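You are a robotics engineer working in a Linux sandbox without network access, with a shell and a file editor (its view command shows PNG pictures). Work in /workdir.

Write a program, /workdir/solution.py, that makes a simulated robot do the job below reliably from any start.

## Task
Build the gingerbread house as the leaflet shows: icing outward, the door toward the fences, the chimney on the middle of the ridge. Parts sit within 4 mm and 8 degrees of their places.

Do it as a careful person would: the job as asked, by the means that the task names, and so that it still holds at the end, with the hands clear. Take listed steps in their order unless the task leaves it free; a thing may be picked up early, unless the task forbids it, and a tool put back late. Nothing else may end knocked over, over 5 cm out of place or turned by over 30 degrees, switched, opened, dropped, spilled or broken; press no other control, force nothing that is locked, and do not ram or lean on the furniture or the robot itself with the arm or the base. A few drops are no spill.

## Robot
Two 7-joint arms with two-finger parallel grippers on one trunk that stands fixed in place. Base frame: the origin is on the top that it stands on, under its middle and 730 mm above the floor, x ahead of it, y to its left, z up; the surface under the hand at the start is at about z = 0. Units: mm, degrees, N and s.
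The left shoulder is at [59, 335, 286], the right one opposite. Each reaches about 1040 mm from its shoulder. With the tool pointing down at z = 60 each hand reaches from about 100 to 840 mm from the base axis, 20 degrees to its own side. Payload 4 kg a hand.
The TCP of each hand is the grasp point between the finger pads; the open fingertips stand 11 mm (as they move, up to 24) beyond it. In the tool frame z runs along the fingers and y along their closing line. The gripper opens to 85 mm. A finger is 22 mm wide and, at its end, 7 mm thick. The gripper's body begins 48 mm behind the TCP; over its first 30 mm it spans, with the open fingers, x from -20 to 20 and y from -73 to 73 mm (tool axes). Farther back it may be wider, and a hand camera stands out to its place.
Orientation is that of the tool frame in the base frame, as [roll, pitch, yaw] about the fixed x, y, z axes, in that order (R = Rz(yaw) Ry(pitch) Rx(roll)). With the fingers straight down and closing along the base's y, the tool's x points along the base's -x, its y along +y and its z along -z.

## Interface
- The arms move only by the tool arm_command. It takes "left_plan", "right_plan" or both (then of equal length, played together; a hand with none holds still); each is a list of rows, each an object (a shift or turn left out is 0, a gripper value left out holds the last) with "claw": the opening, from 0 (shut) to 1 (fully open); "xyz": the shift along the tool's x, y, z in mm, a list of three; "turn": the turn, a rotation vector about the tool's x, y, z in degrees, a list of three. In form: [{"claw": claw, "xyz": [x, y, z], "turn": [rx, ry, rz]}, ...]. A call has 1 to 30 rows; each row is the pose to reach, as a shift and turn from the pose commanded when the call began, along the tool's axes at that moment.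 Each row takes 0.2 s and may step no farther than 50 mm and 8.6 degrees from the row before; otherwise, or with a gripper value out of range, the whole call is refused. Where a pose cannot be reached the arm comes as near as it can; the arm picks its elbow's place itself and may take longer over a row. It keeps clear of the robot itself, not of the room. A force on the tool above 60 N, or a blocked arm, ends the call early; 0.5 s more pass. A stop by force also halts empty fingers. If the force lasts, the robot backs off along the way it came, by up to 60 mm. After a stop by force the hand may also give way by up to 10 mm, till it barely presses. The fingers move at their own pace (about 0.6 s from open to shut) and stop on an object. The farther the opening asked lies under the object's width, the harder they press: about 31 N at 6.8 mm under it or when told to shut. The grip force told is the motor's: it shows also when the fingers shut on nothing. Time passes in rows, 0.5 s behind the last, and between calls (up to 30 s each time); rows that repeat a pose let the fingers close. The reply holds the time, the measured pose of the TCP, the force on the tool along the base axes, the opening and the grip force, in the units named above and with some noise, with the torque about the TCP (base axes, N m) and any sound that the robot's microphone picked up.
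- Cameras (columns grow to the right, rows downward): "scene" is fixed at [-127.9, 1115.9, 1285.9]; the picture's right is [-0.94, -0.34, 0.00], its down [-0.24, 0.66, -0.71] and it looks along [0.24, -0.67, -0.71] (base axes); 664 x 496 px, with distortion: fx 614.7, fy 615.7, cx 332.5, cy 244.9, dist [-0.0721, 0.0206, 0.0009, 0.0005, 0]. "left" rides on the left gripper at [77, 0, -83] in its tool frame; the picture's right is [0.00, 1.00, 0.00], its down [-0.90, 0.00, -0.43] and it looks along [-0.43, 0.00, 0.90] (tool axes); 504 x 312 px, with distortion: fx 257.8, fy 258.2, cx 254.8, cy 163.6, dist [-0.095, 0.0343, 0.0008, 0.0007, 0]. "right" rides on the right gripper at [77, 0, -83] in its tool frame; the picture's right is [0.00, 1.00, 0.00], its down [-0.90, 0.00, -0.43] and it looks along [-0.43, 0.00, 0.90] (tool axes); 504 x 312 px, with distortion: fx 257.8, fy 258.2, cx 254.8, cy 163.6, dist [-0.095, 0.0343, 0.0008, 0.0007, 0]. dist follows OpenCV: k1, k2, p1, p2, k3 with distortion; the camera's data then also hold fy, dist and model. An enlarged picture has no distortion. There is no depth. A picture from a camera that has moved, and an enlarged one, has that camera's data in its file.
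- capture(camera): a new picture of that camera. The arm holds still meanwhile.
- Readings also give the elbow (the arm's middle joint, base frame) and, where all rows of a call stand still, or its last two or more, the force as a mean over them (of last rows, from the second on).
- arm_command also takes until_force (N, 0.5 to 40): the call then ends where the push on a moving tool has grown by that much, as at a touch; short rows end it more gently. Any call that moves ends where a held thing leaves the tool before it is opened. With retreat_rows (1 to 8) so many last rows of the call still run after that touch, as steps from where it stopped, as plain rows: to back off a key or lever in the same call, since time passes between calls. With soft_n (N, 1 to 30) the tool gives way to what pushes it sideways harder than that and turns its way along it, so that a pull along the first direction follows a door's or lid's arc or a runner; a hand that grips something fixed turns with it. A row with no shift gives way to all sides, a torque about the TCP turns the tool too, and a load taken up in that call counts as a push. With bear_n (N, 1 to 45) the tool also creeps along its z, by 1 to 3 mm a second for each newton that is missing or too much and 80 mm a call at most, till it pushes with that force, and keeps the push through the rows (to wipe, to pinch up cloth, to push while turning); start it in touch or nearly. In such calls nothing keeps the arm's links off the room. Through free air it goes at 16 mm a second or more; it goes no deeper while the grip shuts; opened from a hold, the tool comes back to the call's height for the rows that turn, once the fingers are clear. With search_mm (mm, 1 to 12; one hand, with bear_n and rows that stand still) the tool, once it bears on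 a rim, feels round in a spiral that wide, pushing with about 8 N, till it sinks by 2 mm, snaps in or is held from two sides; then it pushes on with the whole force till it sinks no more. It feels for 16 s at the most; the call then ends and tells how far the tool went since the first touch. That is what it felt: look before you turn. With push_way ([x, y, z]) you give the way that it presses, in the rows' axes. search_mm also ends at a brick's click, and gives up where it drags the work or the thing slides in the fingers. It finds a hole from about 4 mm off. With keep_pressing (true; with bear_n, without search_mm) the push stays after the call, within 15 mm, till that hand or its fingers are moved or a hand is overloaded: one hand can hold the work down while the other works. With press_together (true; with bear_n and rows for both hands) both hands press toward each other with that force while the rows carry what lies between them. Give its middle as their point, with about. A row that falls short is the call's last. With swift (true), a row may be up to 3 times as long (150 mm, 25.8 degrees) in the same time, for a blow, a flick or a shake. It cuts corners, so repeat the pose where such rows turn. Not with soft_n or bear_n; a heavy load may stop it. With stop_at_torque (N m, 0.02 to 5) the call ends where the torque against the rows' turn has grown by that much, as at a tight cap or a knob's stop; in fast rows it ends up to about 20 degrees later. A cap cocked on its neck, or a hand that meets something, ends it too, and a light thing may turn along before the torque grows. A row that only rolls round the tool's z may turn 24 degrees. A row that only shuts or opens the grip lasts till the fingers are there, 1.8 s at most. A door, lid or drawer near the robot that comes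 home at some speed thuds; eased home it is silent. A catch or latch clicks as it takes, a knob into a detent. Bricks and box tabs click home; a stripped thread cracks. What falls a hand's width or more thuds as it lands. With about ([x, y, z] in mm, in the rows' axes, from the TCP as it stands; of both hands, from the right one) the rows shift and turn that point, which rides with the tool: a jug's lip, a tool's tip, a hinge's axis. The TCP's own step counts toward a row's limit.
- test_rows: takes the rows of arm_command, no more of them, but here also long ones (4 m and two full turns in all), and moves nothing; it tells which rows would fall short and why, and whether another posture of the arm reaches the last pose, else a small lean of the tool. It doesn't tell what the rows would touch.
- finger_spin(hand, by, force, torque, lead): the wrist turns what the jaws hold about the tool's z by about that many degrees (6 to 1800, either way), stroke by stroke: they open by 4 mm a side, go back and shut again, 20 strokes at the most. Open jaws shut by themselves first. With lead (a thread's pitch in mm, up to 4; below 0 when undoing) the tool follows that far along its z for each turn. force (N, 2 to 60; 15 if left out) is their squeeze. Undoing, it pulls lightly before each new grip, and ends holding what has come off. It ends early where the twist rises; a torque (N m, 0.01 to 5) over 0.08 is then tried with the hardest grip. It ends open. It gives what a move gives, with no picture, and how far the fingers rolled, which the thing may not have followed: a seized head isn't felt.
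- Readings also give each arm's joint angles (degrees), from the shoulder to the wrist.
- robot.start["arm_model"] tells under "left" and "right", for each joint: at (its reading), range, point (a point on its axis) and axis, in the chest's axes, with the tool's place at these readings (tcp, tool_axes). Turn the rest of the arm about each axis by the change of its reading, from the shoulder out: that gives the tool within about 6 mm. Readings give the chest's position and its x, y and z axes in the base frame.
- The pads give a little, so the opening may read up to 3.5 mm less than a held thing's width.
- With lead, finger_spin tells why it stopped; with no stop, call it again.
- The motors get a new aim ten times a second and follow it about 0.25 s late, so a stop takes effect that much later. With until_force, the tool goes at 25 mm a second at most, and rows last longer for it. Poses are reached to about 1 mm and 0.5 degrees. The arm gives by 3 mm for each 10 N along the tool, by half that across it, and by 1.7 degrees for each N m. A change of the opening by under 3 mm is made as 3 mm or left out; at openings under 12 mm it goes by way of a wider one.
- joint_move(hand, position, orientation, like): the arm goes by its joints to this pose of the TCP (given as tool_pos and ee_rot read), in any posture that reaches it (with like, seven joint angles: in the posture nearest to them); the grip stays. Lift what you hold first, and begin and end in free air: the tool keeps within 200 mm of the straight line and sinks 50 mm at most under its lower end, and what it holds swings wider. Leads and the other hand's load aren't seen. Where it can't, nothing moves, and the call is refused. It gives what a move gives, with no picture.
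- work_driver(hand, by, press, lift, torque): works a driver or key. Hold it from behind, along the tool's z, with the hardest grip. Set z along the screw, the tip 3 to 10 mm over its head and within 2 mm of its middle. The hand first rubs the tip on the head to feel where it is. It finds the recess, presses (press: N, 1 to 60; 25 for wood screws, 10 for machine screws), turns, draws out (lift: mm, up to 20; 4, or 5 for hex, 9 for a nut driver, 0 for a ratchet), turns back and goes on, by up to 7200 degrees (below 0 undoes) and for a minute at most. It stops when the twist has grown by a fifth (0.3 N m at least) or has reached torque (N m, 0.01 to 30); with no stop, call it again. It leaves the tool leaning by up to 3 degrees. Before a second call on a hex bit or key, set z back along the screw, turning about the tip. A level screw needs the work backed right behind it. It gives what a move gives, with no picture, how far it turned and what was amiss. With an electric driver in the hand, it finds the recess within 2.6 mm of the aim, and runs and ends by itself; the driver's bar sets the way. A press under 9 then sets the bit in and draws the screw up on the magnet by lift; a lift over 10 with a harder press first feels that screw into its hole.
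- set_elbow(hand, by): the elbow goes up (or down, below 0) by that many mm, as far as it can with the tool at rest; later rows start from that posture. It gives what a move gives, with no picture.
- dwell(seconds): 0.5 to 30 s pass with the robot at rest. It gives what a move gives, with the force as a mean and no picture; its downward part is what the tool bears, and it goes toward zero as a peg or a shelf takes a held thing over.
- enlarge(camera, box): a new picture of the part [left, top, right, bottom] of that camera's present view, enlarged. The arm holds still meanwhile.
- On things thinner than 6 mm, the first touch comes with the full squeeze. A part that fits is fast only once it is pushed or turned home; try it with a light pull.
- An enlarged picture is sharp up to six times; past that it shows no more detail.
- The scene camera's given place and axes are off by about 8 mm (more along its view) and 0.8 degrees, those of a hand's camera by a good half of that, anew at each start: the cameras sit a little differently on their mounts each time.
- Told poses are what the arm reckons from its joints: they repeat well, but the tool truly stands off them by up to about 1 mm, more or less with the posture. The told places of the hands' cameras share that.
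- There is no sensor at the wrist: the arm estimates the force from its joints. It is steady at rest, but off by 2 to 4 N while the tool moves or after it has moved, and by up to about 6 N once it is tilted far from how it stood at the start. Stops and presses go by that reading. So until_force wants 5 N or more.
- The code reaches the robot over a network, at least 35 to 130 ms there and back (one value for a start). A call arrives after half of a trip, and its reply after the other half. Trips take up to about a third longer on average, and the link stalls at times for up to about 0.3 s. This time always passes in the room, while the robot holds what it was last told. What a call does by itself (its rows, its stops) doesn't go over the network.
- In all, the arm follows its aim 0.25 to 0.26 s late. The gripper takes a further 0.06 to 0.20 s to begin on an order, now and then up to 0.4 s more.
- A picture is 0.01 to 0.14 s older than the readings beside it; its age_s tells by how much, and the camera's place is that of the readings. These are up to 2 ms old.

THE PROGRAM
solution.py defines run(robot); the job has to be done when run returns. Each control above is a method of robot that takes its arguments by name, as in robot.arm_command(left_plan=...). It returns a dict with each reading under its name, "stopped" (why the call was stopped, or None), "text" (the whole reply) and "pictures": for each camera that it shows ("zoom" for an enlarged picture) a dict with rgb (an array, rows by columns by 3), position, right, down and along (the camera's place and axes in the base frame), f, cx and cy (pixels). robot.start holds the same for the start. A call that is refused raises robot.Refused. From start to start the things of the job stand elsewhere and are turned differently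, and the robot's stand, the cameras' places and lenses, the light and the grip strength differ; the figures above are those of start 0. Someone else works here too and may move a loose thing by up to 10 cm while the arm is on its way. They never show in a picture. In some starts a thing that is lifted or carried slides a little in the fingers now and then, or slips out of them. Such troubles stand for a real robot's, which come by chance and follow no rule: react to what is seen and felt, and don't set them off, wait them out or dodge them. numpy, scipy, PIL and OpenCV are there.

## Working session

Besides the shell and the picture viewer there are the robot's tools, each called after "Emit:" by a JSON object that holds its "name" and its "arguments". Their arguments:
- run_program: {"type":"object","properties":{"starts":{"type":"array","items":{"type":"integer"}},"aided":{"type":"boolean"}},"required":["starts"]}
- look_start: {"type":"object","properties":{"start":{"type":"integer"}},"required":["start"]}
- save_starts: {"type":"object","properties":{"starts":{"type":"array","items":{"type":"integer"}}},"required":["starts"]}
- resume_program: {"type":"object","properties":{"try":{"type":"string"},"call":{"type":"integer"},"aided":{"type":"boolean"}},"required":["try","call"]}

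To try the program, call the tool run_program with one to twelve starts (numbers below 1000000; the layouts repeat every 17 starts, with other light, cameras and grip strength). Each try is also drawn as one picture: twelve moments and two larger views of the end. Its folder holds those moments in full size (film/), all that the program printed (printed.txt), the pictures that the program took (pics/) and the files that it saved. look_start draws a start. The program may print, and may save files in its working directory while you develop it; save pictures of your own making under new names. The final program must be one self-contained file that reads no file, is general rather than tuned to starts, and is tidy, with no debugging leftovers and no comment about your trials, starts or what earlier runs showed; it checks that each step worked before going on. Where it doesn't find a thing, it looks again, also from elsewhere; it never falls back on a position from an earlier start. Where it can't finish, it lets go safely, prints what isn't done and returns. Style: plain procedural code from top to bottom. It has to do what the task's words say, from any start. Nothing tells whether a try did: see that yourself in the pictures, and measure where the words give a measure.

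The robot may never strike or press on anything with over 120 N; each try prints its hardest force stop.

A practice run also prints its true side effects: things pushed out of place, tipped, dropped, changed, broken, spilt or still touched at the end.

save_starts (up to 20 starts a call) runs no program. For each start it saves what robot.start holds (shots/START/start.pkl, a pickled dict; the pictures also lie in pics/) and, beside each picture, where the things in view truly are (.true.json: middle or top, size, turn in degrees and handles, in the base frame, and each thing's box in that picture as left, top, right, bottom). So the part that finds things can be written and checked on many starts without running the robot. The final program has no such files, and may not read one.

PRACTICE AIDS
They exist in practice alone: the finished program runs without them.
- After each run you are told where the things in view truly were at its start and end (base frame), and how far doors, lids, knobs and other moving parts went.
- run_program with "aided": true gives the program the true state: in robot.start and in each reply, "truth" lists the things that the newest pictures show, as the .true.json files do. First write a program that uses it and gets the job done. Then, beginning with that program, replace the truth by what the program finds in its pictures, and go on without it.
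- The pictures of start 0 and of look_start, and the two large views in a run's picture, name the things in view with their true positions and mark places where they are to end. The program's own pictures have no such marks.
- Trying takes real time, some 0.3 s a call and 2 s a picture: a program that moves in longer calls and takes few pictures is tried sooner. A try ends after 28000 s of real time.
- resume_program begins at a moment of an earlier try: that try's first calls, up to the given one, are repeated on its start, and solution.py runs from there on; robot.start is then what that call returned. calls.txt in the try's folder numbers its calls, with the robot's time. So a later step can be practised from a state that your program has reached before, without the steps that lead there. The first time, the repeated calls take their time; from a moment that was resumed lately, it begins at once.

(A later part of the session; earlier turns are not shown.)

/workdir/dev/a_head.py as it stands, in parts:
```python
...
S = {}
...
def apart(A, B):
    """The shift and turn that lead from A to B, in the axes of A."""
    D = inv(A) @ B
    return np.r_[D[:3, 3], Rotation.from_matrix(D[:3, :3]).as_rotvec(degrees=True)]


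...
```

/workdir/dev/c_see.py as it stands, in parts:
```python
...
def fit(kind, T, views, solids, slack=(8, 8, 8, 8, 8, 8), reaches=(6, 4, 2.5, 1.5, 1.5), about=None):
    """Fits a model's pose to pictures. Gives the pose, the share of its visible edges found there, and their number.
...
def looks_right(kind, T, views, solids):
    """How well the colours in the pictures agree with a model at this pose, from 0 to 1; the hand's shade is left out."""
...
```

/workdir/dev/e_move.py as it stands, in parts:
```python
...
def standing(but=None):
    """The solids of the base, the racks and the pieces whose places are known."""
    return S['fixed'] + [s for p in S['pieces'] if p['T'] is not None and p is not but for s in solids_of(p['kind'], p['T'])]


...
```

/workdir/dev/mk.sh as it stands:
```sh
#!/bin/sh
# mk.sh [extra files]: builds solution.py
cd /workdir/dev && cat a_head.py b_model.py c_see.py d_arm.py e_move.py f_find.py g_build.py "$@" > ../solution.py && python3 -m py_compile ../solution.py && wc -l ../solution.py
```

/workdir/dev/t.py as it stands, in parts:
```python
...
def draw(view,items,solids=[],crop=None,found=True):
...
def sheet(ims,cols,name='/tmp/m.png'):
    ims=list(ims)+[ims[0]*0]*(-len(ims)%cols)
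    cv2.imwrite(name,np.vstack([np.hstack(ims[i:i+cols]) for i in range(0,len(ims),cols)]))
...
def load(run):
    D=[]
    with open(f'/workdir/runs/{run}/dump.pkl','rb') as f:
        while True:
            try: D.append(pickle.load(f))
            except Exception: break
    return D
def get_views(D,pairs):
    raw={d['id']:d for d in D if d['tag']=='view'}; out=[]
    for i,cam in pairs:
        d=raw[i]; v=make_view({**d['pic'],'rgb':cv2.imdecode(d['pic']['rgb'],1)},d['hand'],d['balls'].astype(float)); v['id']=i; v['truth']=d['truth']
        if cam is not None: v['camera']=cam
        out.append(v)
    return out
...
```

```bash
cd /workdir/dev && ./mk.sh z_log.py && cat > rep.py <<'E'
# short report of a run: rep.py PREFIX
import sys,glob,re
for d in sorted(glob.glob(f'/workdir/runs/{sys.argv[1]}_start*'),key=lambda d:int(d.split('start')[1])):
    L=open(d+'/log.txt').read().split('\n'); name=''; ev=[]; sits=[]
    for l in L:
        p=l.split()
        if len(p)>2 and p[1]=='==': name=' '.join(p[2:p.index('call')])
        if 'HITCH' in l or 'CRASH' in l or 'REFUSED' in l: ev.append('%s[%s] %s'%(name,p[0],' '.join(p[2:])[:40]))
        if re.search(r'sits .* False',l): ev.append('%s[%s] %s'%(name,p[0],' '.join(p[1:])[:42]))
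        if re.search(r'sink .* False',l): ev.append('%s[%s] sinkF'%(name,p[0]))
        if 'confirm False' in l: ev.append('%s[%s] confF'%(name,p[0]))
        if 'heard' in l: ev.append('%s[%s] %s'%(name,p[0],l[l.index('heard'):][:40]))
    print(d.split('/')[-1],L[-2][:60],'|','; '.join(ev))
E
```

```text
1739 ../solution.py
```

Emit:
{"name": "run_program", "arguments": {"starts": [35,36,37,38,39,40,41,42,43,44,45,47], "aided": true}}

```text
start 35: the program ran to its end; ended at 825 s after 506 calls; force stops 0; side effects: none; picture: runs/018_start35/film.png
truly, at the start (base frame, mm): door gable middle [470.0, 240.0, 76.0], turned -90.0 degrees; window gable middle [472.0, -300.0, 76.0], turned -90.0 degrees; gingerbread wall middle [412.0, 230.0, 49.0], turned -90.0 degrees; gingerbread wall middle [412.0, -290.0, 49.0], turned -90.0 degrees; gingerbread fir middle [357.0, 290.0, 53.0], turned -90.0 degrees; gingerbread fir middle [357.0, -350.0, 53.0], turned -90.0 degrees; gingerbread fence middle [357.0, 180.0, 32.0], turned -90.0 degrees; gingerbread fence middle [357.0, -240.0, 32.0], turned -90.0 degrees; gingerbread roof middle [260.0, 180.0, 25.0], turned 85.0 degrees; gingerbread roof middle [222.0, -282.0, 25.0], turned -125.0 degrees; gingerbread chimney middle [359.0, 350.0, 36.0], turned -33.0 degrees; candy lamp middle [267.0, -385.0, 50.0], turned -90.0 degrees; gingerbread leaflet middle [638.0, -24.0, 133.0], turned -85.0 degrees; slotted base middle [332.0, -30.0, 23.0], turned -90.0 degrees; pastry board middle [357.0, -30.0, 13.0], turned -90.0 degrees; red t-shirt middle [669.0, -317.0, 31.0], its own corners (two of the hem, then the upper outer ends) [[646.0, -346.0, 1.0], [654.0, -282.0, 1.0], [646.0, -230.0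, 6.0], [707.0, -356.0, 1.0]], the middle of its top edge [681.0, -296.0, 58.0], 19% lying open
truly, at the end (base frame, mm): door gable middle [315.0, -30.0, 84.0], turned -90.0 degrees; window gable middle [417.0, -30.0, 84.0], turned 90.0 degrees; gingerbread wall middle [367.0, -86.0, 57.0], turned 0.0 degrees; gingerbread fir middle [282.0, 68.0, 61.0], turned -90.0 degrees; gingerbread fir middle [282.0, -128.0, 61.0], turned -90.0 degrees; gingerbread fence middle [245.0, 25.0, 40.0], turned -90.0 degrees; gingerbread fence middle [245.0, -85.0, 40.0], turned 90.0 degrees; gingerbread roof middle [367.0, 14.0, 127.0], turned 90.0 degrees; gingerbread roof middle [367.0, -74.0, 127.0], turned -90.0 degrees; gingerbread chimney middle [367.0, -30.0, 170.0], turned -90.0 degrees; candy lamp middle [279.0, 10.0, 58.0], turned 62.0 degrees
truly, parts that move: top right linen drawer slides from 0 (shut) to 304 (open) mm: 0 at the start, 0 to 0 on the way, 0 at the end; high right linen drawer slides from 0 (shut) to 304 (open) mm: 0 at the start, 0 to 0 on the way, 0 at the end
The house is built.

start 36: the program ran to its end; ended at 847 s after 537 calls; force stops 0; side effects: none; picture: runs/018_start36/film.png
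truly, at the start (base frame, mm): door gable middle [470.0, 240.0, 76.0], turned -90.0 degrees; window gable middle [472.0, -300.0, 76.0], turned -90.0 degrees; gingerbread wall middle [412.0, 230.0, 49.0], turned -90.0 degrees; gingerbread wall middle [412.0, -290.0, 49.0], turned -90.0 degrees; gingerbread fir middle [357.0, 290.0, 53.0], turned -90.0 degrees; gingerbread fir middle [357.0, -350.0, 53.0], turned -90.0 degrees; gingerbread fence middle [357.0, 180.0, 32.0], turned -90.0 degrees; gingerbread fence middle [357.0, -240.0, 32.0], turned -90.0 degrees; gingerbread roof middle [260.0, 171.0, 25.0], turned -81.0 degrees; gingerbread roof middle [202.0, -254.0, 24.0], turned 135.0 degrees; gingerbread chimney middle [375.0, 356.0, 36.0], turned -31.0 degrees; candy lamp middle [267.0, -385.0, 50.0], turned -90.0 degrees; red t-shirt middle [669.0, -317.0, 31.0], its own corners (two of the hem, then the upper outer ends) [[646.0, -346.0, 1.0], [654.0, -283.0, 1.0], [645.0, -230.0, 1.0], [707.0, -356.0, 1.0]], the middle of its top edge [681.0, -295.0, 58.0], 20% lying open; gingerbread leaflet middle [654.0, 13.0, 133.0], turned -94.0 degrees; slotted base middle [332.0, -30.0, 23.0], turned -90.0 degrees; pastry board middle [357.0, -30.0, 13.0], turned -90.0 degrees
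truly, at the end (base frame, mm): door gable middle [315.0, -30.0, 84.0], turned -90.0 degrees; window gable middle [418.0, -30.0, 84.0], turned 90.0 degrees; gingerbread wall middle [367.0, 27.0, 57.0], turned 180.0 degrees; gingerbread wall middle [368.0, -86.0, 57.0], turned 0.0 degrees; gingerbread fir middle [282.0, 68.0, 61.0], turned -91.0 degrees; gingerbread fir middle [282.0, -129.0, 61.0], turned -90.0 degrees; gingerbread fence middle [245.0, 25.0, 40.0], turned -90.0 degrees; gingerbread fence middle [245.0, -85.0, 40.0], turned 89.0 degrees; gingerbread roof middle [367.0, 14.0, 127.0], turned -90.0 degrees; gingerbread roof middle [367.0, -74.0, 127.0], turned 90.0 degrees; gingerbread chimney middle [369.0, -30.0, 170.0], turned -90.0 degrees; spider plant middle [590.0, 636.0, 376.0], turned -90.0 degrees
truly, parts that move: top right linen drawer slides from 0 (shut) to 304 (open) mm: 0 at the start, 0 to 0 on the way, 0 at the end; high right linen drawer slides from 0 (shut) to 304 (open) mm: 0 at the start, 0 to 0 on the way, 0 at the end
The house is built.

start 37: the program ran to its end; ended at 956 s after 585 calls; force stops 0; side effects: none; picture: runs/018_start37/film.png
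truly, at the start (base frame, mm): door gable middle [470.0, 240.0, 76.0], turned -90.0 degrees; window gable middle [472.0, -300.0, 76.0], turned -90.0 degrees; gingerbread wall middle [412.0, 230.0, 49.0], turned -90.0 degrees; gingerbread wall middle [412.0, -290.0, 49.0], turned -90.0 degrees; gingerbread fir middle [357.0, 290.0, 53.0], turned -90.0 degrees; gingerbread fir middle [357.0, -350.0, 53.0], turned -90.0 degrees; gingerbread fence middle [357.0, 180.0, 32.0], turned -90.0 degrees; gingerbread fence middle [357.0, -240.0, 32.0], turned -90.0 degrees; gingerbread roof middle [212.0, 216.0, 25.0], turned 158.0 degrees; gingerbread roof middle [230.0, -267.0, 25.0], turned -110.0 degrees; gingerbread chimney middle [357.0, 361.0, 36.0], turned 62.0 degrees; candy lamp middle [267.0, -385.0, 50.0], turned -90.0 degrees; gingerbread leaflet middle [649.0, -31.0, 133.0], turned -88.0 degrees; slotted base middle [332.0, -30.0, 23.0], turned -90.0 degrees; pastry board middle [357.0, -30.0, 13.0], turned -90.0 degrees; red t-shirt middle [669.0, -317.0, 31.0], its own corners (two of the hem, then the upper outer ends) [[646.0, -346.0, 1.0], [654.0, -282.0, 1.0], [645.0, -230.0, 4.0], [707.0, -356.0, 1.0]], the middle of its top edge [681.0, -296.0, 58.0], 19% lying open
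truly, at the end (base frame, mm): door gable middle [315.0, -30.0, 84.0], turned -90.0 degrees; window gable middle [417.0, -30.0, 84.0], turned 90.0 degrees; gingerbread wall middle [368.0, -87.0, 57.0], turned 0.0 degrees; gingerbread fir middle [282.0, 68.0, 61.0], turned -90.0 degrees; gingerbread fir middle [282.0, -128.0, 61.0], turned -90.0 degrees; gingerbread fence middle [245.0, 24.0, 40.0], turned -90.0 degrees; gingerbread fence middle [245.0, -85.0, 40.0], turned 90.0 degrees; gingerbread roof middle [367.0, 14.0, 127.0], turned 90.0 degrees; gingerbread roof middle [367.0, -74.0, 127.0], turned -90.0 degrees; gingerbread chimney middle [368.0, -30.0, 170.0], turned 90.0 degrees; candy lamp middle [279.0, 10.0, 58.0], turned 30.0 degrees; spider plant middle [590.0, 636.0, 376.0], turned -90.0 degrees
truly, parts that move: top right linen drawer slides from 0 (shut) to 304 (open) mm: 0 at the start, 0 to 0 on the way, 0 at the end; high right linen drawer slides from 0 (shut) to 304 (open) mm: 0 at the start, 0 to 0 on the way, 0 at the end
The house is built.

start 38: the program ran to its end; ended at 847 s after 531 calls; force stops 0; side effects: none; picture: runs/018_start38/film.png
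truly, at the start (base frame, mm): door gable middle [470.0, 240.0, 76.0], turned -90.0 degrees; window gable middle [472.0, -300.0, 76.0], turned -90.0 degrees; gingerbread wall middle [412.0, 230.0, 49.0], turned -90.0 degrees; gingerbread wall middle [412.0, -290.0, 49.0], turned -90.0 degrees; gingerbread fir middle [357.0, 290.0, 53.0], turned -90.0 degrees; gingerbread fir middle [357.0, -350.0, 53.0], turned -90.0 degrees; gingerbread fence middle [357.0, 180.0, 32.0], turned -90.0 degrees; gingerbread fence middle [357.0, -240.0, 32.0], turned -90.0 degrees; gingerbread roof middle [201.0, 233.0, 24.0], turned -66.0 degrees; gingerbread roof middle [250.0, -274.0, 25.0], turned 45.0 degrees; gingerbread chimney middle [262.0, 356.0, 36.0], turned 165.0 degrees; slotted base middle [332.0, -30.0, 23.0], turned -90.0 degrees; red t-shirt middle [669.0, -317.0, 31.0], its own corners (two of the hem, then the upper outer ends) [[646.0, -346.0, 1.0], [654.0, -283.0, 1.0], [645.0, -230.0, 5.0], [707.0, -356.0, 1.0]], the middle of its top edge [682.0, -296.0, 58.0], 19% lying open; pastry board middle [357.0, -30.0, 13.0], turned -90.0 degrees; gingerbread leaflet middle [666.0, -17.0, 133.0], turned -88.0 degrees
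truly, at the end (base frame, mm): door gable middle [316.0, -30.0, 84.0], turned -90.0 degrees; window gable middle [418.0, -30.0, 84.0], turned 90.0 degrees; gingerbread wall middle [368.0, -86.0, 57.0], turned 0.0 degrees; gingerbread fir middle [282.0, 68.0, 61.0], turned -90.0 degrees; gingerbread fir middle [282.0, -128.0, 61.0], turned -89.0 degrees; gingerbread fence middle [245.0, 25.0, 40.0], turned -90.0 degrees; gingerbread fence middle [245.0, -84.0, 40.0], turned 90.0 degrees; gingerbread roof middle [369.0, 14.0, 127.0], turned -90.0 degrees; gingerbread roof middle [368.0, -74.0, 127.0], turned 90.0 degrees; gingerbread chimney middle [368.0, -30.0, 170.0], turned 90.0 degrees; candy lamp middle [279.0, 10.0, 58.0], turned 31.0 degrees; spider plant middle [590.0, 636.0, 376.0], turned -90.0 degrees
truly, parts that move: top right linen drawer slides from 0 (shut) to 304 (open) mm: 0 at the start, 0 to 0 on the way, 0 at the end
The house is built.

start 39: the program ran to its end; ended at 946 s after 544 calls; force stops 0; side effects: none; picture: runs/018_start39/film.png
truly, at the start (base frame, mm): door gable middle [420.0, 240.0, 76.0], turned -90.0 degrees; window gable middle [422.0, -300.0, 76.0], turned -90.0 degrees; gingerbread wall middle [362.0, 230.0, 49.0], turned -90.0 degrees; gingerbread wall middle [362.0, -290.0, 49.0], turned -90.0 degrees; gingerbread fir middle [307.0, 290.0, 53.0], turned -90.0 degrees; gingerbread fir middle [307.0, -350.0, 53.0], turned -90.0 degrees; gingerbread fence middle [307.0, 180.0, 32.0], turned -90.0 degrees; gingerbread fence middle [307.0, -240.0, 32.0], turned -90.0 degrees; gingerbread roof middle [162.0, 184.0, 25.0], turned 9.0 degrees; gingerbread roof middle [217.0, -265.0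, 25.0], turned 0.0 degrees; gingerbread chimney middle [132.0, 284.0, 17.0], turned -135.0 degrees; candy lamp middle [217.0, -385.0, 50.0], turned -90.0 degrees; gingerbread leaflet middle [596.0, 60.0, 133.0], turned -91.0 degrees; red t-shirt middle [619.0, -317.0, 31.0], its own corners (two of the hem, then the upper outer ends) [[596.0, -346.0, 1.0], [604.0, -283.0, 1.0], [595.0, -230.0, 1.0], [657.0, -356.0, 1.0]], the middle of its top edge [631.0, -295.0, 58.0], 20% lying open; slotted base middle [282.0, -30.0, 23.0], turned -90.0 degrees; pastry board middle [307.0, -30.0, 13.0], turned -90.0 degrees
truly, at the end (base frame, mm): door gable middle [265.0, -30.0, 84.0], turned -90.0 degrees; window gable middle [367.0, -30.0, 84.0], turned 90.0 degrees; gingerbread wall middle [317.0, 26.0, 57.0], turned 180.0 degrees; gingerbread wall middle [317.0, -86.0, 57.0], turned 0.0 degrees; gingerbread fir middle [232.0, 68.0, 61.0], turned -90.0 degrees; gingerbread fir middle [232.0, -128.0, 61.0], turned 91.0 degrees; gingerbread fence middle [195.0, 25.0, 40.0], turned 90.0 degrees; gingerbread fence middle [195.0, -85.0, 40.0], turned 90.0 degrees; gingerbread roof middle [316.0, 14.0, 127.0], turned -90.0 degrees; gingerbread roof middle [317.0, -74.0, 127.0], turned 90.0 degrees; gingerbread chimney middle [318.0, -30.0, 170.0], turned 90.0 degrees; candy lamp middle [229.0, 10.0, 58.0], turned 29.0 degrees
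truly, parts that move: top right linen drawer slides from 0 (shut) to 304 (open) mm: 0 at the start, 0 to 0 on the way, 0 at the end
chimney: it does not go in
The house is built.

start 40: the program ran to its end; ended at 807 s after 519 calls; force stops 0; side effects: none; picture: runs/018_start40/film.png
truly, at the start (base frame, mm): door gable middle [470.0, 240.0, 76.0], turned -90.0 degrees; window gable middle [472.0, -300.0, 76.0], turned -90.0 degrees; gingerbread wall middle [412.0, 230.0, 49.0], turned -90.0 degrees; gingerbread wall middle [412.0, -290.0, 49.0], turned -90.0 degrees; gingerbread fir middle [357.0, 290.0, 53.0], turned -90.0 degrees; gingerbread fir middle [357.0, -350.0, 53.0], turned -90.0 degrees; gingerbread fence middle [357.0, 180.0, 32.0], turned -90.0 degrees; gingerbread fence middle [357.0, -240.0, 32.0], turned -90.0 degrees; gingerbread roof middle [267.0, 205.0, 25.0], turned 0.0 degrees; gingerbread roof middle [212.0, -259.0, 25.0], turned -172.0 degrees; gingerbread chimney middle [302.0, 321.0, 36.0], turned -66.0 degrees; candy lamp middle [267.0, -385.0, 50.0], turned -90.0 degrees; gingerbread leaflet middle [637.0, 102.0, 133.0], turned -96.0 degrees; slotted base middle [332.0, -30.0, 23.0], turned -90.0 degrees; pastry board middle [357.0, -30.0, 13.0], turned -90.0 degrees; red t-shirt middle [669.0, -317.0, 31.0], its own corners (two of the hem, then the upper outer ends) [[646.0, -346.0, 1.0], [654.0, -282.0, 1.0], [645.0, -230.0, 1.0], [707.0, -356.0, 1.0]], the middle of its top edge [681.0, -295.0, 58.0], 20% lying open
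truly, at the end (base frame, mm): door gable middle [317.0, -29.0, 84.0], turned -90.0 degrees; window gable middle [418.0, -29.0, 84.0], turned 90.0 degrees; gingerbread wall middle [367.0, 26.0, 57.0], turned 180.0 degrees; gingerbread wall middle [367.0, -86.0, 57.0], turned 0.0 degrees; gingerbread fir middle [282.0, 69.0, 61.0], turned -90.0 degrees; gingerbread fir middle [282.0, -128.0, 61.0], turned -90.0 degrees; gingerbread fence middle [245.0, 25.0, 40.0], turned -90.0 degrees; gingerbread fence middle [245.0, -85.0, 40.0], turned -90.0 degrees; gingerbread roof middle [369.0, 15.0, 127.0], turned -90.0 degrees; gingerbread roof middle [369.0, -73.0, 127.0], turned 90.0 degrees; gingerbread chimney middle [369.0, -29.0, 170.0], turned -90.0 degrees; candy lamp middle [279.0, 10.0, 58.0], turned 30.0 degrees; spider plant middle [590.0, 636.0, 376.0], turned -90.0 degrees
truly, parts that move: top right linen drawer slides from 0 (shut) to 304 (open) mm: 0 at the start, 0 to 0 on the way, 0 at the end
The house is built.

start 41: the program ran to its end; ended at 832 s after 539 calls; force stops 0; side effects: none; picture: runs/018_start41/film.png
truly, at the start (base frame, mm): door gable middle [470.0, 240.0, 76.0], turned -90.0 degrees; window gable middle [472.0, -300.0, 76.0], turned -90.0 degrees; gingerbread wall middle [412.0, 230.0, 49.0], turned -90.0 degrees; gingerbread wall middle [412.0, -290.0, 49.0], turned -90.0 degrees; gingerbread fir middle [357.0, 290.0, 53.0], turned -90.0 degrees; gingerbread fir middle [357.0, -350.0, 53.0], turned -90.0 degrees; gingerbread fence middle [357.0, 180.0, 32.0], turned -90.0 degrees; gingerbread fence middle [357.0, -240.0, 32.0], turned -90.0 degrees; gingerbread roof middle [214.0, 216.0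, 25.0], turned 130.0 degrees; gingerbread roof middle [246.0, -250.0, 25.0], turned 118.0 degrees; gingerbread chimney middle [253.0, 351.0, 36.0], turned -168.0 degrees; candy lamp middle [267.0, -385.0, 50.0], turned -90.0 degrees; gingerbread leaflet middle [661.0, -37.0, 133.0], turned -87.0 degrees; red t-shirt middle [669.0, -317.0, 31.0], its own corners (two of the hem, then the upper outer ends) [[646.0, -346.0, 1.0], [654.0, -283.0, 1.0], [645.0, -230.0, 4.0], [707.0, -356.0, 1.0]], the middle of its top edge [681.0, -296.0, 58.0], 19% lying open; slotted base middle [332.0, -30.0, 23.0], turned -90.0 degrees; pastry board middle [357.0, -30.0, 13.0], turned -90.0 degrees
truly, at the end (base frame, mm): door gable middle [317.0, -29.0, 84.0], turned -90.0 degrees; window gable middle [418.0, -29.0, 84.0], turned 90.0 degrees; gingerbread wall middle [367.0, 26.0, 57.0], turned -180.0 degrees; gingerbread wall middle [367.0, -86.0, 57.0], turned 0.0 degrees; gingerbread fir middle [282.0, 68.0, 61.0], turned -91.0 degrees; gingerbread fir middle [282.0, -128.0, 61.0], turned -90.0 degrees; gingerbread fence middle [245.0, 25.0, 40.0], turned -90.0 degrees; gingerbread fence middle [245.0, -85.0, 40.0], turned -89.0 degrees; gingerbread roof middle [368.0, 15.0, 127.0], turned 90.0 degrees; gingerbread roof middle [369.0, -73.0, 127.0], turned 90.0 degrees; gingerbread chimney middle [369.0, -29.0, 170.0], turned 90.0 degrees; candy lamp middle [279.0, 10.0, 58.0], turned 27.0 degrees; spider plant middle [590.0, 636.0, 376.0], turned -90.0 degrees
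truly, parts that move: top right linen drawer slides from 0 (shut) to 304 (open) mm: 0 at the start, 0 to 0 on the way, 0 at the end
left roof: it slipped out of the fingers
The house is built.

start 42: the program ran to its end; ended at 883 s after 555 calls; force stops 0; side effects: none; picture: runs/018_start42/film.png
truly, at the start (base frame, mm): door gable middle [470.0, 240.0, 76.0], turned -90.0 degrees; window gable middle [472.0, -300.0, 76.0], turned -90.0 degrees; gingerbread wall middle [412.0, 230.0, 49.0], turned -90.0 degrees; gingerbread wall middle [412.0, -290.0, 49.0], turned -90.0 degrees; gingerbread fir middle [357.0, 290.0, 53.0], turned -90.0 degrees; gingerbread fir middle [357.0, -350.0, 53.0], turned -90.0 degrees; gingerbread fence middle [357.0, 180.0, 32.0], turned -90.0 degrees; gingerbread fence middle [357.0, -240.0, 32.0], turned -90.0 degrees; gingerbread roof middle [261.0, 239.0, 25.0], turned -87.0 degrees; gingerbread roof middle [252.0, -262.0, 25.0], turned -166.0 degrees; gingerbread chimney middle [224.0, 150.0, 36.0], turned -95.0 degrees; candy lamp middle [267.0, -385.0, 50.0], turned -90.0 degrees; gingerbread leaflet middle [650.0, 56.0, 133.0], turned -97.0 degrees; slotted base middle [332.0, -30.0, 23.0], turned -90.0 degrees; pastry board middle [357.0, -30.0, 13.0], turned -90.0 degrees; red t-shirt middle [669.0, -317.0, 31.0], its own corners (two of the hem, then the upper outer ends) [[646.0, -346.0, 1.0], [654.0, -283.0, 1.0], [645.0, -230.0, 1.0], [707.0, -356.0, 1.0]], the middle of its top edge [681.0, -295.0, 58.0], 20% lying open
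truly, at the end (base frame, mm): door gable middle [315.0, -30.0, 84.0], turned -90.0 degrees; window gable middle [417.0, -30.0, 84.0], turned 90.0 degrees; gingerbread wall middle [367.0, 26.0, 57.0], turned 180.0 degrees; gingerbread wall middle [367.0, -86.0, 57.0], turned 0.0 degrees; gingerbread fir middle [282.0, 68.0, 61.0], turned -90.0 degrees; gingerbread fir middle [282.0, -127.0, 61.0], turned -89.0 degrees; gingerbread fence middle [245.0, 25.0, 40.0], turned -90.0 degrees; gingerbread fence middle [245.0, -85.0, 40.0], turned 90.0 degrees; gingerbread roof middle [368.0, 14.0, 127.0], turned -90.0 degrees; gingerbread roof middle [366.0, -74.0, 127.0], turned -90.0 degrees; gingerbread chimney middle [367.0, -30.0, 170.0], turned -90.0 degrees; candy lamp middle [279.0, 10.0, 58.0], turned 30.0 degrees
truly, parts that move: top right linen drawer slides from 0 (shut) to 304 (open) mm: 0 at the start, 0 to 0 on the way, 0 at the end
The house is built.

start 43: the program ran to its end; ended at 853 s after 545 calls; force stops 0; side effects: none; picture: runs/018_start43/film.png
truly, at the start (base frame, mm): door gable middle [470.0, 240.0, 76.0], turned -90.0 degrees; window gable middle [472.0, -300.0, 76.0], turned -90.0 degrees; gingerbread wall middle [412.0, 230.0, 49.0], turned -90.0 degrees; gingerbread wall middle [412.0, -290.0, 49.0], turned -90.0 degrees; gingerbread fir middle [357.0, 290.0, 53.0], turned -90.0 degrees; gingerbread fir middle [357.0, -350.0, 53.0], turned -90.0 degrees; gingerbread fence middle [357.0, 180.0, 32.0], turned -90.0 degrees; gingerbread fence middle [357.0, -240.0, 32.0], turned -90.0 degrees; gingerbread roof middle [214.0, 225.0, 25.0], turned 90.0 degrees; gingerbread roof middle [267.0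, -265.0, 25.0], turned 0.0 degrees; gingerbread chimney middle [398.0, 353.0, 36.0], turned 156.0 degrees; gingerbread leaflet middle [632.0, 109.0, 133.0], turned -87.0 degrees; slotted base middle [332.0, -30.0, 23.0], turned -90.0 degrees; pastry board middle [357.0, -30.0, 13.0], turned -90.0 degrees; red t-shirt middle [669.0, -317.0, 31.0], its own corners (two of the hem, then the upper outer ends) [[646.0, -346.0, 1.0], [654.0, -282.0, 1.0], [645.0, -230.0, 1.0], [707.0, -356.0, 1.0]], the middle of its top edge [681.0, -295.0, 58.0], 20% lying open
truly, at the end (base frame, mm): door gable middle [315.0, -30.0, 84.0], turned -90.0 degrees; window gable middle [417.0, -30.0, 84.0], turned 90.0 degrees; gingerbread wall middle [367.0, 26.0, 57.0], turned 180.0 degrees; gingerbread wall middle [367.0, -87.0, 57.0], turned 0.0 degrees; gingerbread fir middle [282.0, 68.0, 61.0], turned -90.0 degrees; gingerbread fir middle [282.0, -128.0, 61.0], turned -90.0 degrees; gingerbread fence middle [245.0, 24.0, 40.0], turned -90.0 degrees; gingerbread fence middle [245.0, -85.0, 40.0], turned 89.0 degrees; gingerbread roof middle [367.0, 14.0, 127.0], turned 90.0 degrees; gingerbread roof middle [366.0, -74.0, 127.0], turned 90.0 degrees; gingerbread chimney middle [367.0, -30.0, 170.0], turned 90.0 degrees; candy lamp middle [279.0, 10.0, 58.0], turned 31.0 degrees
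truly, parts that move: top right linen drawer slides from 0 (shut) to 304 (open) mm: 0 at the start, 0 to 0 on the way, 0 at the end; high right linen drawer slides from 0 (shut) to 304 (open) mm: 0 at the start, 0 to 0 on the way, 0 at the end
The house is built.

start 44: the program ran to its end; ended at 977 s after 612 calls; force stops 0; side effects: none; picture: runs/018_start44/film.png
truly, at the start (base frame, mm): door gable middle [470.0, 240.0, 76.0], turned -90.0 degrees; window gable middle [472.0, -300.0, 76.0], turned -90.0 degrees; gingerbread wall middle [412.0, 230.0, 49.0], turned -90.0 degrees; gingerbread wall middle [412.0, -290.0, 49.0], turned -90.0 degrees; gingerbread fir middle [357.0, 290.0, 53.0], turned -90.0 degrees; gingerbread fir middle [357.0, -350.0, 53.0], turned -90.0 degrees; gingerbread fence middle [357.0, 180.0, 32.0], turned -90.0 degrees; gingerbread fence middle [357.0, -240.0, 32.0], turned -90.0 degrees; gingerbread roof middle [197.0, 199.0, 23.0], turned -123.0 degrees; gingerbread roof middle [198.0, -254.0, 23.0], turned -22.0 degrees; gingerbread chimney middle [172.0, 368.0, 17.0], turned -20.0 degrees; candy lamp middle [267.0, -385.0, 50.0], turned -90.0 degrees; gingerbread leaflet middle [654.0, 37.0, 133.0], turned -93.0 degrees; slotted base middle [332.0, -30.0, 23.0], turned -90.0 degrees; red t-shirt middle [669.0, -317.0, 31.0], its own corners (two of the hem, then the upper outer ends) [[646.0, -346.0, 1.0], [654.0, -283.0, 1.0], [645.0, -230.0, 1.0], [707.0, -356.0, 1.0]], the middle of its top edge [681.0, -295.0, 58.0], 20% lying open; pastry board middle [357.0, -30.0, 13.0], turned -90.0 degrees
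truly, at the end (base frame, mm): door gable middle [316.0, -30.0, 84.0], turned -90.0 degrees; window gable middle [418.0, -31.0, 84.0], turned 90.0 degrees; gingerbread wall middle [368.0, 26.0, 57.0], turned 180.0 degrees; gingerbread wall middle [367.0, -87.0, 57.0], turned 0.0 degrees; gingerbread fir middle [282.0, 68.0, 61.0], turned -90.0 degrees; gingerbread fir middle [282.0, -128.0, 61.0], turned -90.0 degrees; gingerbread fence middle [245.0, 25.0, 40.0], turned -90.0 degrees; gingerbread fence middle [245.0, -85.0, 40.0], turned -90.0 degrees; gingerbread roof middle [368.0, 14.0, 127.0], turned -91.0 degrees; gingerbread roof middle [369.0, -74.0, 127.0], turned 89.0 degrees; gingerbread chimney middle [368.0, -30.0, 170.0], turned 89.0 degrees; candy lamp middle [279.0, 10.0, 58.0], turned 31.0 degrees; spider plant middle [590.0, 636.0, 376.0], turned -90.0 degrees
truly, parts that move: top right linen drawer slides from 0 (shut) to 304 (open) mm: 0 at the start, 0 to 0 on the way, 0 at the end
left roof: it has been moved
The house is built.

start 45: the program ran to its end; ended at 620 s after 399 calls; force stops 0; side effects: none; picture: runs/018_start45/film.png
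truly, at the start (base frame, mm): door gable middle [420.0, 290.0, 76.0], turned -90.0 degrees; window gable middle [422.0, -250.0, 76.0], turned -90.0 degrees; gingerbread wall middle [362.0, 280.0, 49.0], turned -90.0 degrees; gingerbread wall middle [362.0, -240.0, 49.0], turned -90.0 degrees; gingerbread fir middle [307.0, 340.0, 53.0], turned -90.0 degrees; gingerbread fir middle [307.0, -300.0, 53.0], turned -90.0 degrees; gingerbread fence middle [307.0, 230.0, 32.0], turned -90.0 degrees; gingerbread fence middle [307.0, -190.0, 32.0], turned -90.0 degrees; gingerbread roof middle [237.0, 382.0, 25.0], turned -7.0 degrees; gingerbread roof middle [217.0, -215.0, 25.0], turned 0.0 degrees; gingerbread chimney middle [355.0, 419.0, 36.0], turned -160.0 degrees; candy lamp middle [217.0, -335.0, 50.0], turned -90.0 degrees; gingerbread leaflet middle [568.0, 71.0, 133.0], turned -91.0 degrees; slotted base middle [282.0, 20.0, 23.0], turned -90.0 degrees; pastry board middle [307.0, 20.0, 13.0], turned -90.0 degrees; red t-shirt middle [619.0, -267.0, 31.0], its own corners (two of the hem, then the upper outer ends) [[596.0, -296.0, 1.0], [604.0, -233.0, 1.0], [595.0, -180.0, 1.0], [657.0, -306.0, 1.0]], the middle of its top edge [631.0, -245.0, 58.0], 20% lying open
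truly, at the end (base frame, mm): door gable middle [265.0, 19.0, 84.0], turned -90.0 degrees; window gable middle [367.0, 19.0, 84.0], turned 90.0 degrees; gingerbread wall middle [317.0, 76.0, 57.0], turned 180.0 degrees; gingerbread wall middle [317.0, -37.0, 57.0], turned 0.0 degrees; gingerbread fir middle [307.0, 340.0, 53.0], turned -90.0 degrees; gingerbread fir middle [307.0, -300.0, 53.0], turned -90.0 degrees; gingerbread fence middle [307.0, 230.0, 32.0], turned -90.0 degrees; gingerbread fence middle [307.0, -190.0, 32.0], turned -90.0 degrees; gingerbread roof middle [316.0, 63.0, 127.0], turned -90.0 degrees; gingerbread roof middle [317.0, -25.0, 127.0], turned 90.0 degrees; gingerbread chimney middle [355.0, 419.0, 36.0], turned -160.0 degrees; candy lamp middle [217.0, -335.0, 50.0], turned -90.0 degrees; spider plant middle [540.0, 686.0, 376.0], turned -90.0 degrees
truly, parts that move: top right linen drawer slides from 0 (shut) to 304 (open) mm: 0 at the start, 0 to 0 on the way, 0 at the end
chimney: it has been moved
chimney: it has been moved
chimney: it has been moved
chimney: it has been moved
chimney: it has been moved
chimney: it has been moved
chimney: it has been moved
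chimney: it has been moved
giving up at the chimney
Not done: chimney, left fir, right fir, lamp, left fence, right fence

start 47: the program ran to its end; ended at 810 s after 520 calls; force stops 0; side effects: none; picture: runs/018_start47/film.png
truly, at the start (base frame, mm): door gable middle [470.0, 240.0, 76.0], turned -90.0 degrees; window gable middle [472.0, -300.0, 76.0], turned -90.0 degrees; gingerbread wall middle [412.0, 230.0, 49.0], turned -90.0 degrees; gingerbread wall middle [412.0, -290.0, 49.0], turned -90.0 degrees; gingerbread fir middle [357.0, 290.0, 53.0], turned -90.0 degrees; gingerbread fir middle [357.0, -350.0, 53.0], turned -90.0 degrees; gingerbread fence middle [357.0, 180.0, 32.0], turned -90.0 degrees; gingerbread fence middle [357.0, -240.0, 32.0], turned -90.0 degrees; gingerbread roof middle [222.0, 261.0, 25.0], turned 51.0 degrees; gingerbread roof middle [247.0, -300.0, 25.0], turned -90.0 degrees; gingerbread chimney middle [414.0, 359.0, 36.0], turned 122.0 degrees; candy lamp middle [267.0, -385.0, 50.0], turned -90.0 degrees; gingerbread leaflet middle [618.0, 5.0, 133.0], turned -91.0 degrees; slotted base middle [332.0, -30.0, 23.0], turned -90.0 degrees; pastry board middle [357.0, -30.0, 13.0], turned -90.0 degrees; red t-shirt middle [669.0, -317.0, 31.0], its own corners (two of the hem, then the upper outer ends) [[646.0, -346.0, 1.0], [654.0, -283.0, 1.0], [645.0, -230.0, 1.0], [707.0, -356.0, 1.0]], the middle of its top edge [681.0, -295.0, 58.0], 20% lying open
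truly, at the end (base frame, mm): door gable middle [315.0, -30.0, 84.0], turned -90.0 degrees; window gable middle [417.0, -30.0, 84.0], turned 90.0 degrees; gingerbread wall middle [367.0, 26.0, 57.0], turned 180.0 degrees; gingerbread wall middle [368.0, -86.0, 57.0], turned 0.0 degrees; gingerbread fir middle [282.0, 68.0, 61.0], turned -90.0 degrees; gingerbread fir middle [282.0, -128.0, 61.0], turned -91.0 degrees; gingerbread fence middle [245.0, 26.0, 40.0], turned -90.0 degrees; gingerbread fence middle [245.0, -85.0, 40.0], turned 90.0 degrees; gingerbread roof middle [367.0, 14.0, 127.0], turned 90.0 degrees; gingerbread roof middle [367.0, -74.0, 127.0], turned -90.0 degrees; gingerbread chimney middle [368.0, -30.0, 170.0], turned 90.0 degrees; candy lamp middle [279.0, 10.0, 58.0], turned 60.0 degrees
truly, parts that move: top right linen drawer slides from 0 (shut) to 304 (open) mm: 0 at the start, 0 to 0 on the way, 0 at the end
The house is built.
```

```bash
cd /workdir/dev && python3 rep.py 018; grep -n -A9 '== chimney' ../runs/018_start45/log.txt | cut -c1-220; grep -h 'base' ../runs/018_start4[01]/log.txt | head; 
```

```text
018_start35  825 END [] real 1266 | 
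018_start36  847 END [] real 1268 | 
018_start37  956 END [] real 1388 | right fir[657] sits right fir False [2.4 2. ] v[158, 159]; right fir[664] confF
018_start38  847 END [] real 1294 | window gable[200] sinkF
018_start39  946 END [] real 1414 | chimney[566] it does not go in
018_start40  807 END [] real 1235 | 
018_start41  832 END [] real 1280 | left roof[388] it slipped out of the fingers
018_start42  883 END [] real 1291 | chimney[476] confF; chimney[507] confF; chimney[513] confF; chimney[519] confF
018_start43  853 END [] real 1296 | right fence[799] sinkF; right fence[804] sinkF
018_start44  977 END [] real 1439 | window gable[226] sits window gable False [2.4 2.9] v[56, 57; left roof[459] it has been moved; left roof[466] confF
018_start45  620 END ['chimney', 'left fir', 'right fir', 'lamp', 'left  | window gable[222] sits window gable False [2.8 2.3] v[54, 55; left wall[330] sinkF; left wall[335] sinkF; chimney[540] it has been moved; chimney[551] it has been moved; chimney[562] it has been moved; chimney[573] it has been moved; chimney[584] it has been moved; chimney[595] it has been moved; chimney[606] it has been moved; chimney[617] it has been moved; chimney[617] giving up at the chimney
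018_start47  810 END [] real 1260 | 
133: 518 == chimney call 330 real 716
134- 531   confirm True v[146, 147] sure 0.95 moved [-0.9 -0.6  1.5  0.  -0.3  0.1] true [355, 419, 36] yaw -160 tilt 0 err [-0.3  0.6 -0.2]
135- 531   grip left w 34.5 lean 20 yaw -70
136- 540   still False v148 [0. 0. 0. 0. 0. 0.] true [355, 419, 36] yaw -160 tilt 0 err [-0.3  0.6 -0.2]
137- 540   HITCH it has been moved
138- 546   confirm True v[149, 150] sure 0.89 moved [-0.7  0.4  0.8  0.3  0.1  0.2] true [355, 419, 36] yaw -160 tilt 0 err [-0.5  0.7 -0. ]
139- 546   grip left w 34.5 lean 20 yaw -70
140- 551   still False v151 [ 0. -0.  0.  0.  0.  0.] true [355, 419, 36] yaw -160 tilt 0 err [-0.5  0.7 -0. ]
141- 551   HITCH it has been moved
142- 557   confirm True v[152, 153] sure 0.91 moved [-0.2  0.1  0.2  0.1  0.1  0.1] true [355, 419, 36] yaw -160 tilt 0 err [-0.6  1.  -0.4]
```

View /workdir/runs/018_start40/film.png

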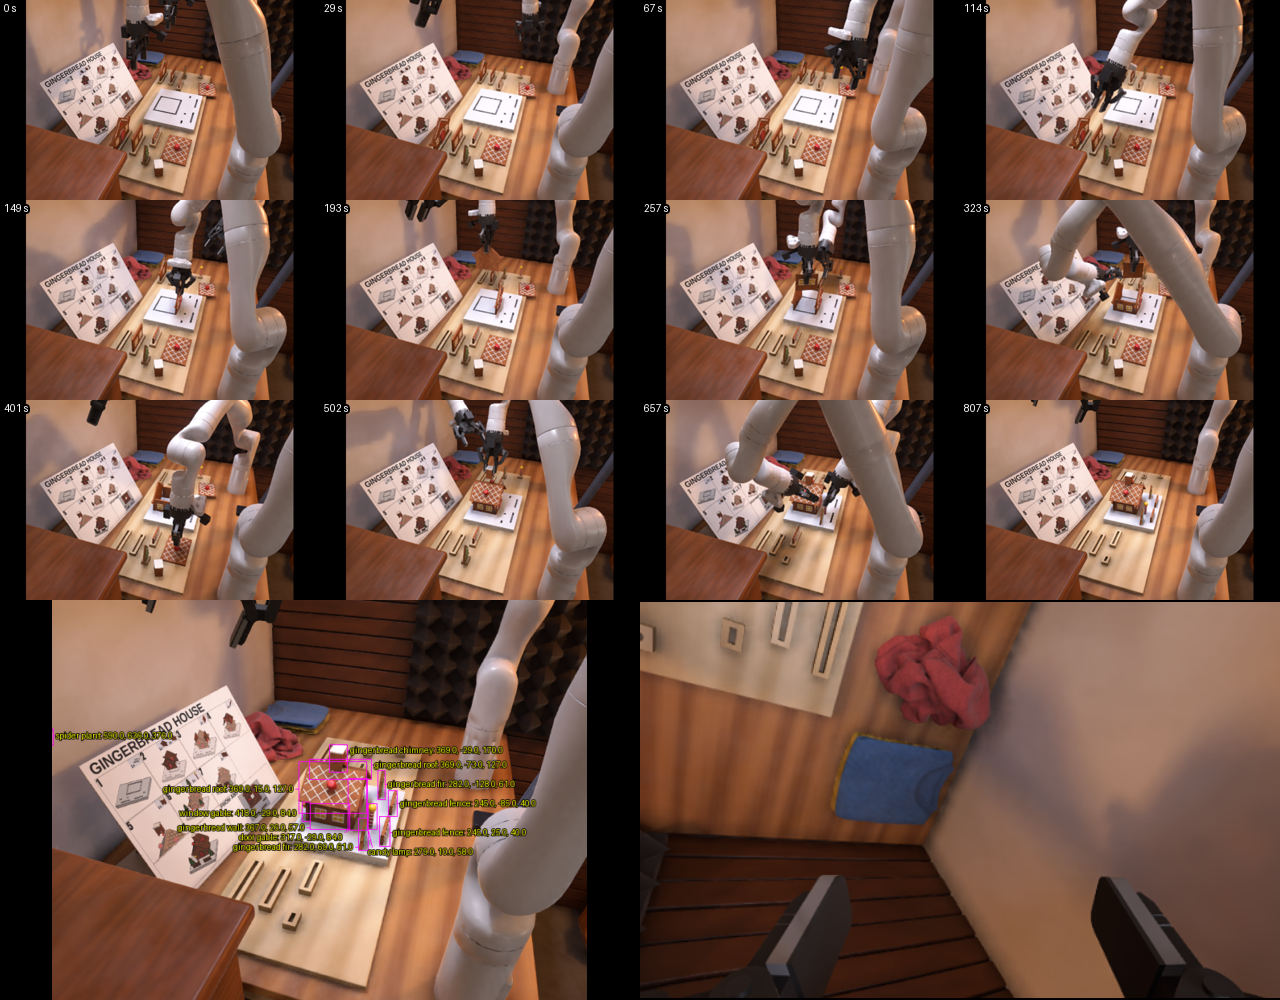

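```bash
cd /workdir/dev && cat > v1.py <<'E'
exec(open('/workdir/dev/t.py').read())
run=sys.argv[1]; D=load(run); ims=[]
for vid in map(int,sys.argv[2:]):
    i=[k for k,d in enumerate(D) if d['tag']=='view' and d['id']==vid][0]
    d=[d for d in D[:i] if d['tag']=='fit'][-1]; S.update(d['state']); k=d['kind']; T=d['T']
    piece=min([p for p in S['pieces'] if p['kind']==k],key=lambda p:np.linalg.norm((p['T'] if p['T'] is not None else p['last seen'])[:3,3]-T[:3,3])); sol=standing(piece)
    v=get_views(D,[(vid,None)])[0]
    seen,share,count=fit(k,T,[v],sol,(2,2,2,2,2,2),(4,2.5,1.5)); print(vid,k,share,count,apart(T,seen),looks_right(k,T,[v],sol))
    ims.append(draw(v,[(k,T)],sol,400))
sheet(ims,min(len(ims),4))
E
python3 v1.py 018_start45 148 151; for s in 40 41; do grep -e 'sits' -e calib ../runs/018_start$s/log.txt | grep -e gable -e roof -e chimney -e calib| sed 's/v\[.*true/true/' | cut -c1-150; done
```

```text
148 chimney 0.994465005745469 122 [ 0.49  0.13 -0.12  0.27 -0.18  0.13] 0.0
151 chimney 0.9913029152853076 122 [ 0.37 -0.24 -0.29  0.01 -0.11  0.12] 0.0
  24 calibrate right 1.00 [-3.1 -0.8  7.3  0.4  0.1 -0.2] [331.7 -30.2  32.4   0.   -0.   -0.3] true [332, -30, 23] yaw -90 tilt 0 err [-0.3 -0.2 -1.6
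  64 calibrate left 1.00 [-4.  -0.8  9.7  0.1  0.5 -0.4] [331.9 -30.3  33.4  -0.    0.    0.6] true [332, -30, 23] yaw -90 tilt 0 err [-0.1 -0.3 -0.6]
 154   sits door gable True [0.7 0.2] true [315, -29, 84] yaw -90 tilt 0 err [ 1.8 -0.6 -1.3]
 219   sits window gable True [0.7 0.4] true [417, -29, 84] yaw 90 tilt 0 err [-0.1 -0.4 -1.6]
 381   sits door gable True [1.2 0.2] true [315, -29, 84] yaw -90 tilt 0 err [ 2.2 -0.3 -1.8]
 381   sits window gable True [1.4 0.5] true [417, -29, 84] yaw 90 tilt 0 err [ 0.1 -0.1 -2.3]
 427   sits left roof True [0.8 0.1] true [368, 15, 127] yaw -90 tilt 40 err [-0.9 -0.9 -0.7]
 470   sits right roof True [0.5 0.2] true [366, -73, 127] yaw 90 tilt 40 err [ 0.6 -0.3 -0.6]
 512   sits chimney True [0.6 1.5] true [368, -31, 170] yaw -90 tilt 3 err [-1.   1.1 -1.6]
 801   sits door gable True [2.1 1.4] true [317, -29, 84] yaw -90 tilt 1 err [ 1.4 -0.3 -1.7]
 801   sits window gable True [3.2 1.9] true [418, -29, 84] yaw 90 tilt 1 err [ 1.4 -0.8 -3.2]
 801   sits left roof True [2.4 0.3] true [369, 15, 127] yaw -90 tilt 40 err [-0.1 -0.8 -0.8]
 801   sits right roof True [2.6 0.3] true [369, -73, 127] yaw 90 tilt 40 err [ 0.4 -0.1 -0.6]
 801   sits chimney True [2.9 0.4] true [369, -29, 170] yaw -90 tilt 0 err [ 0.5 -0.3 -1.7]
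  24 calibrate right 0.96 [ 0.8 -0.2  6.   0.2 -0.2 -0.1] [332.4 -28.6  32.3   0.    0.    0.1] true [332, -30, 23] yaw -90 tilt 0 err [ 0.4  1.4 -1.7
  65 calibrate left 0.96 [-0.4 -2.7  0.8  0.3  0.7 -1.2] [332.3 -31.3  33.4  -0.    0.    0.9] true [332, -30, 23] yaw -90 tilt 0 err [ 0.3 -1.3 -0.6]
 143   sits door gable True [0.6 0.2] true [315, -30, 84] yaw -90 tilt 0 err [ 2.4 -0.  -1.9]
 208   sits window gable True [1.  0.6] true [417, -29, 84] yaw 90 tilt 0 err [ 0.4 -0.2 -2.3]
 358   sits door gable True [0.9 0.3] true [315, -30, 84] yaw -90 tilt 0 err [ 2.8  0.3 -1.9]
 358   sits window gable True [1.7 0.8] true [417, -29, 84] yaw 90 tilt 0 err [ 0.9  0.5 -2.7]
 448   sits left roof True [0.8 0.4] true [367, 14, 127] yaw 90 tilt 40 err [ 0.4  0.5 -1.1]
 494   sits right roof True [0.7 0.4] true [367, -74, 127] yaw 90 tilt 40 err [ 0.3  1.2 -0.7]
 542   sits chimney True [1.4 3. ] true [367, -30, 170] yaw 90 tilt 0 err [ 0.3  1.6 -1.9]
 825   sits door gable True [2.  1.4] true [317, -29, 84] yaw -90 tilt 1 err [ 2.  -0.1 -1.6]
 825   sits window gable True [2.7 2.4] true [418, -29, 84] yaw 90 tilt 1 err [ 1.5  0.1 -2.9]
 825   sits left roof True [2.1 0.7] true [368, 15, 127] yaw 90 tilt 40 err [ 0.9 -0.2 -1. ]
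 825   sits right roof True [2.4 0.2] true [369, -73, 127] yaw 90 tilt 40 err [ 1.1  0.2 -0.6]
 825   sits chimney True [2.6 0.7] true [369, -29, 170] yaw 90 tilt 0 err [ 0.8  0.2 -1.8]
```

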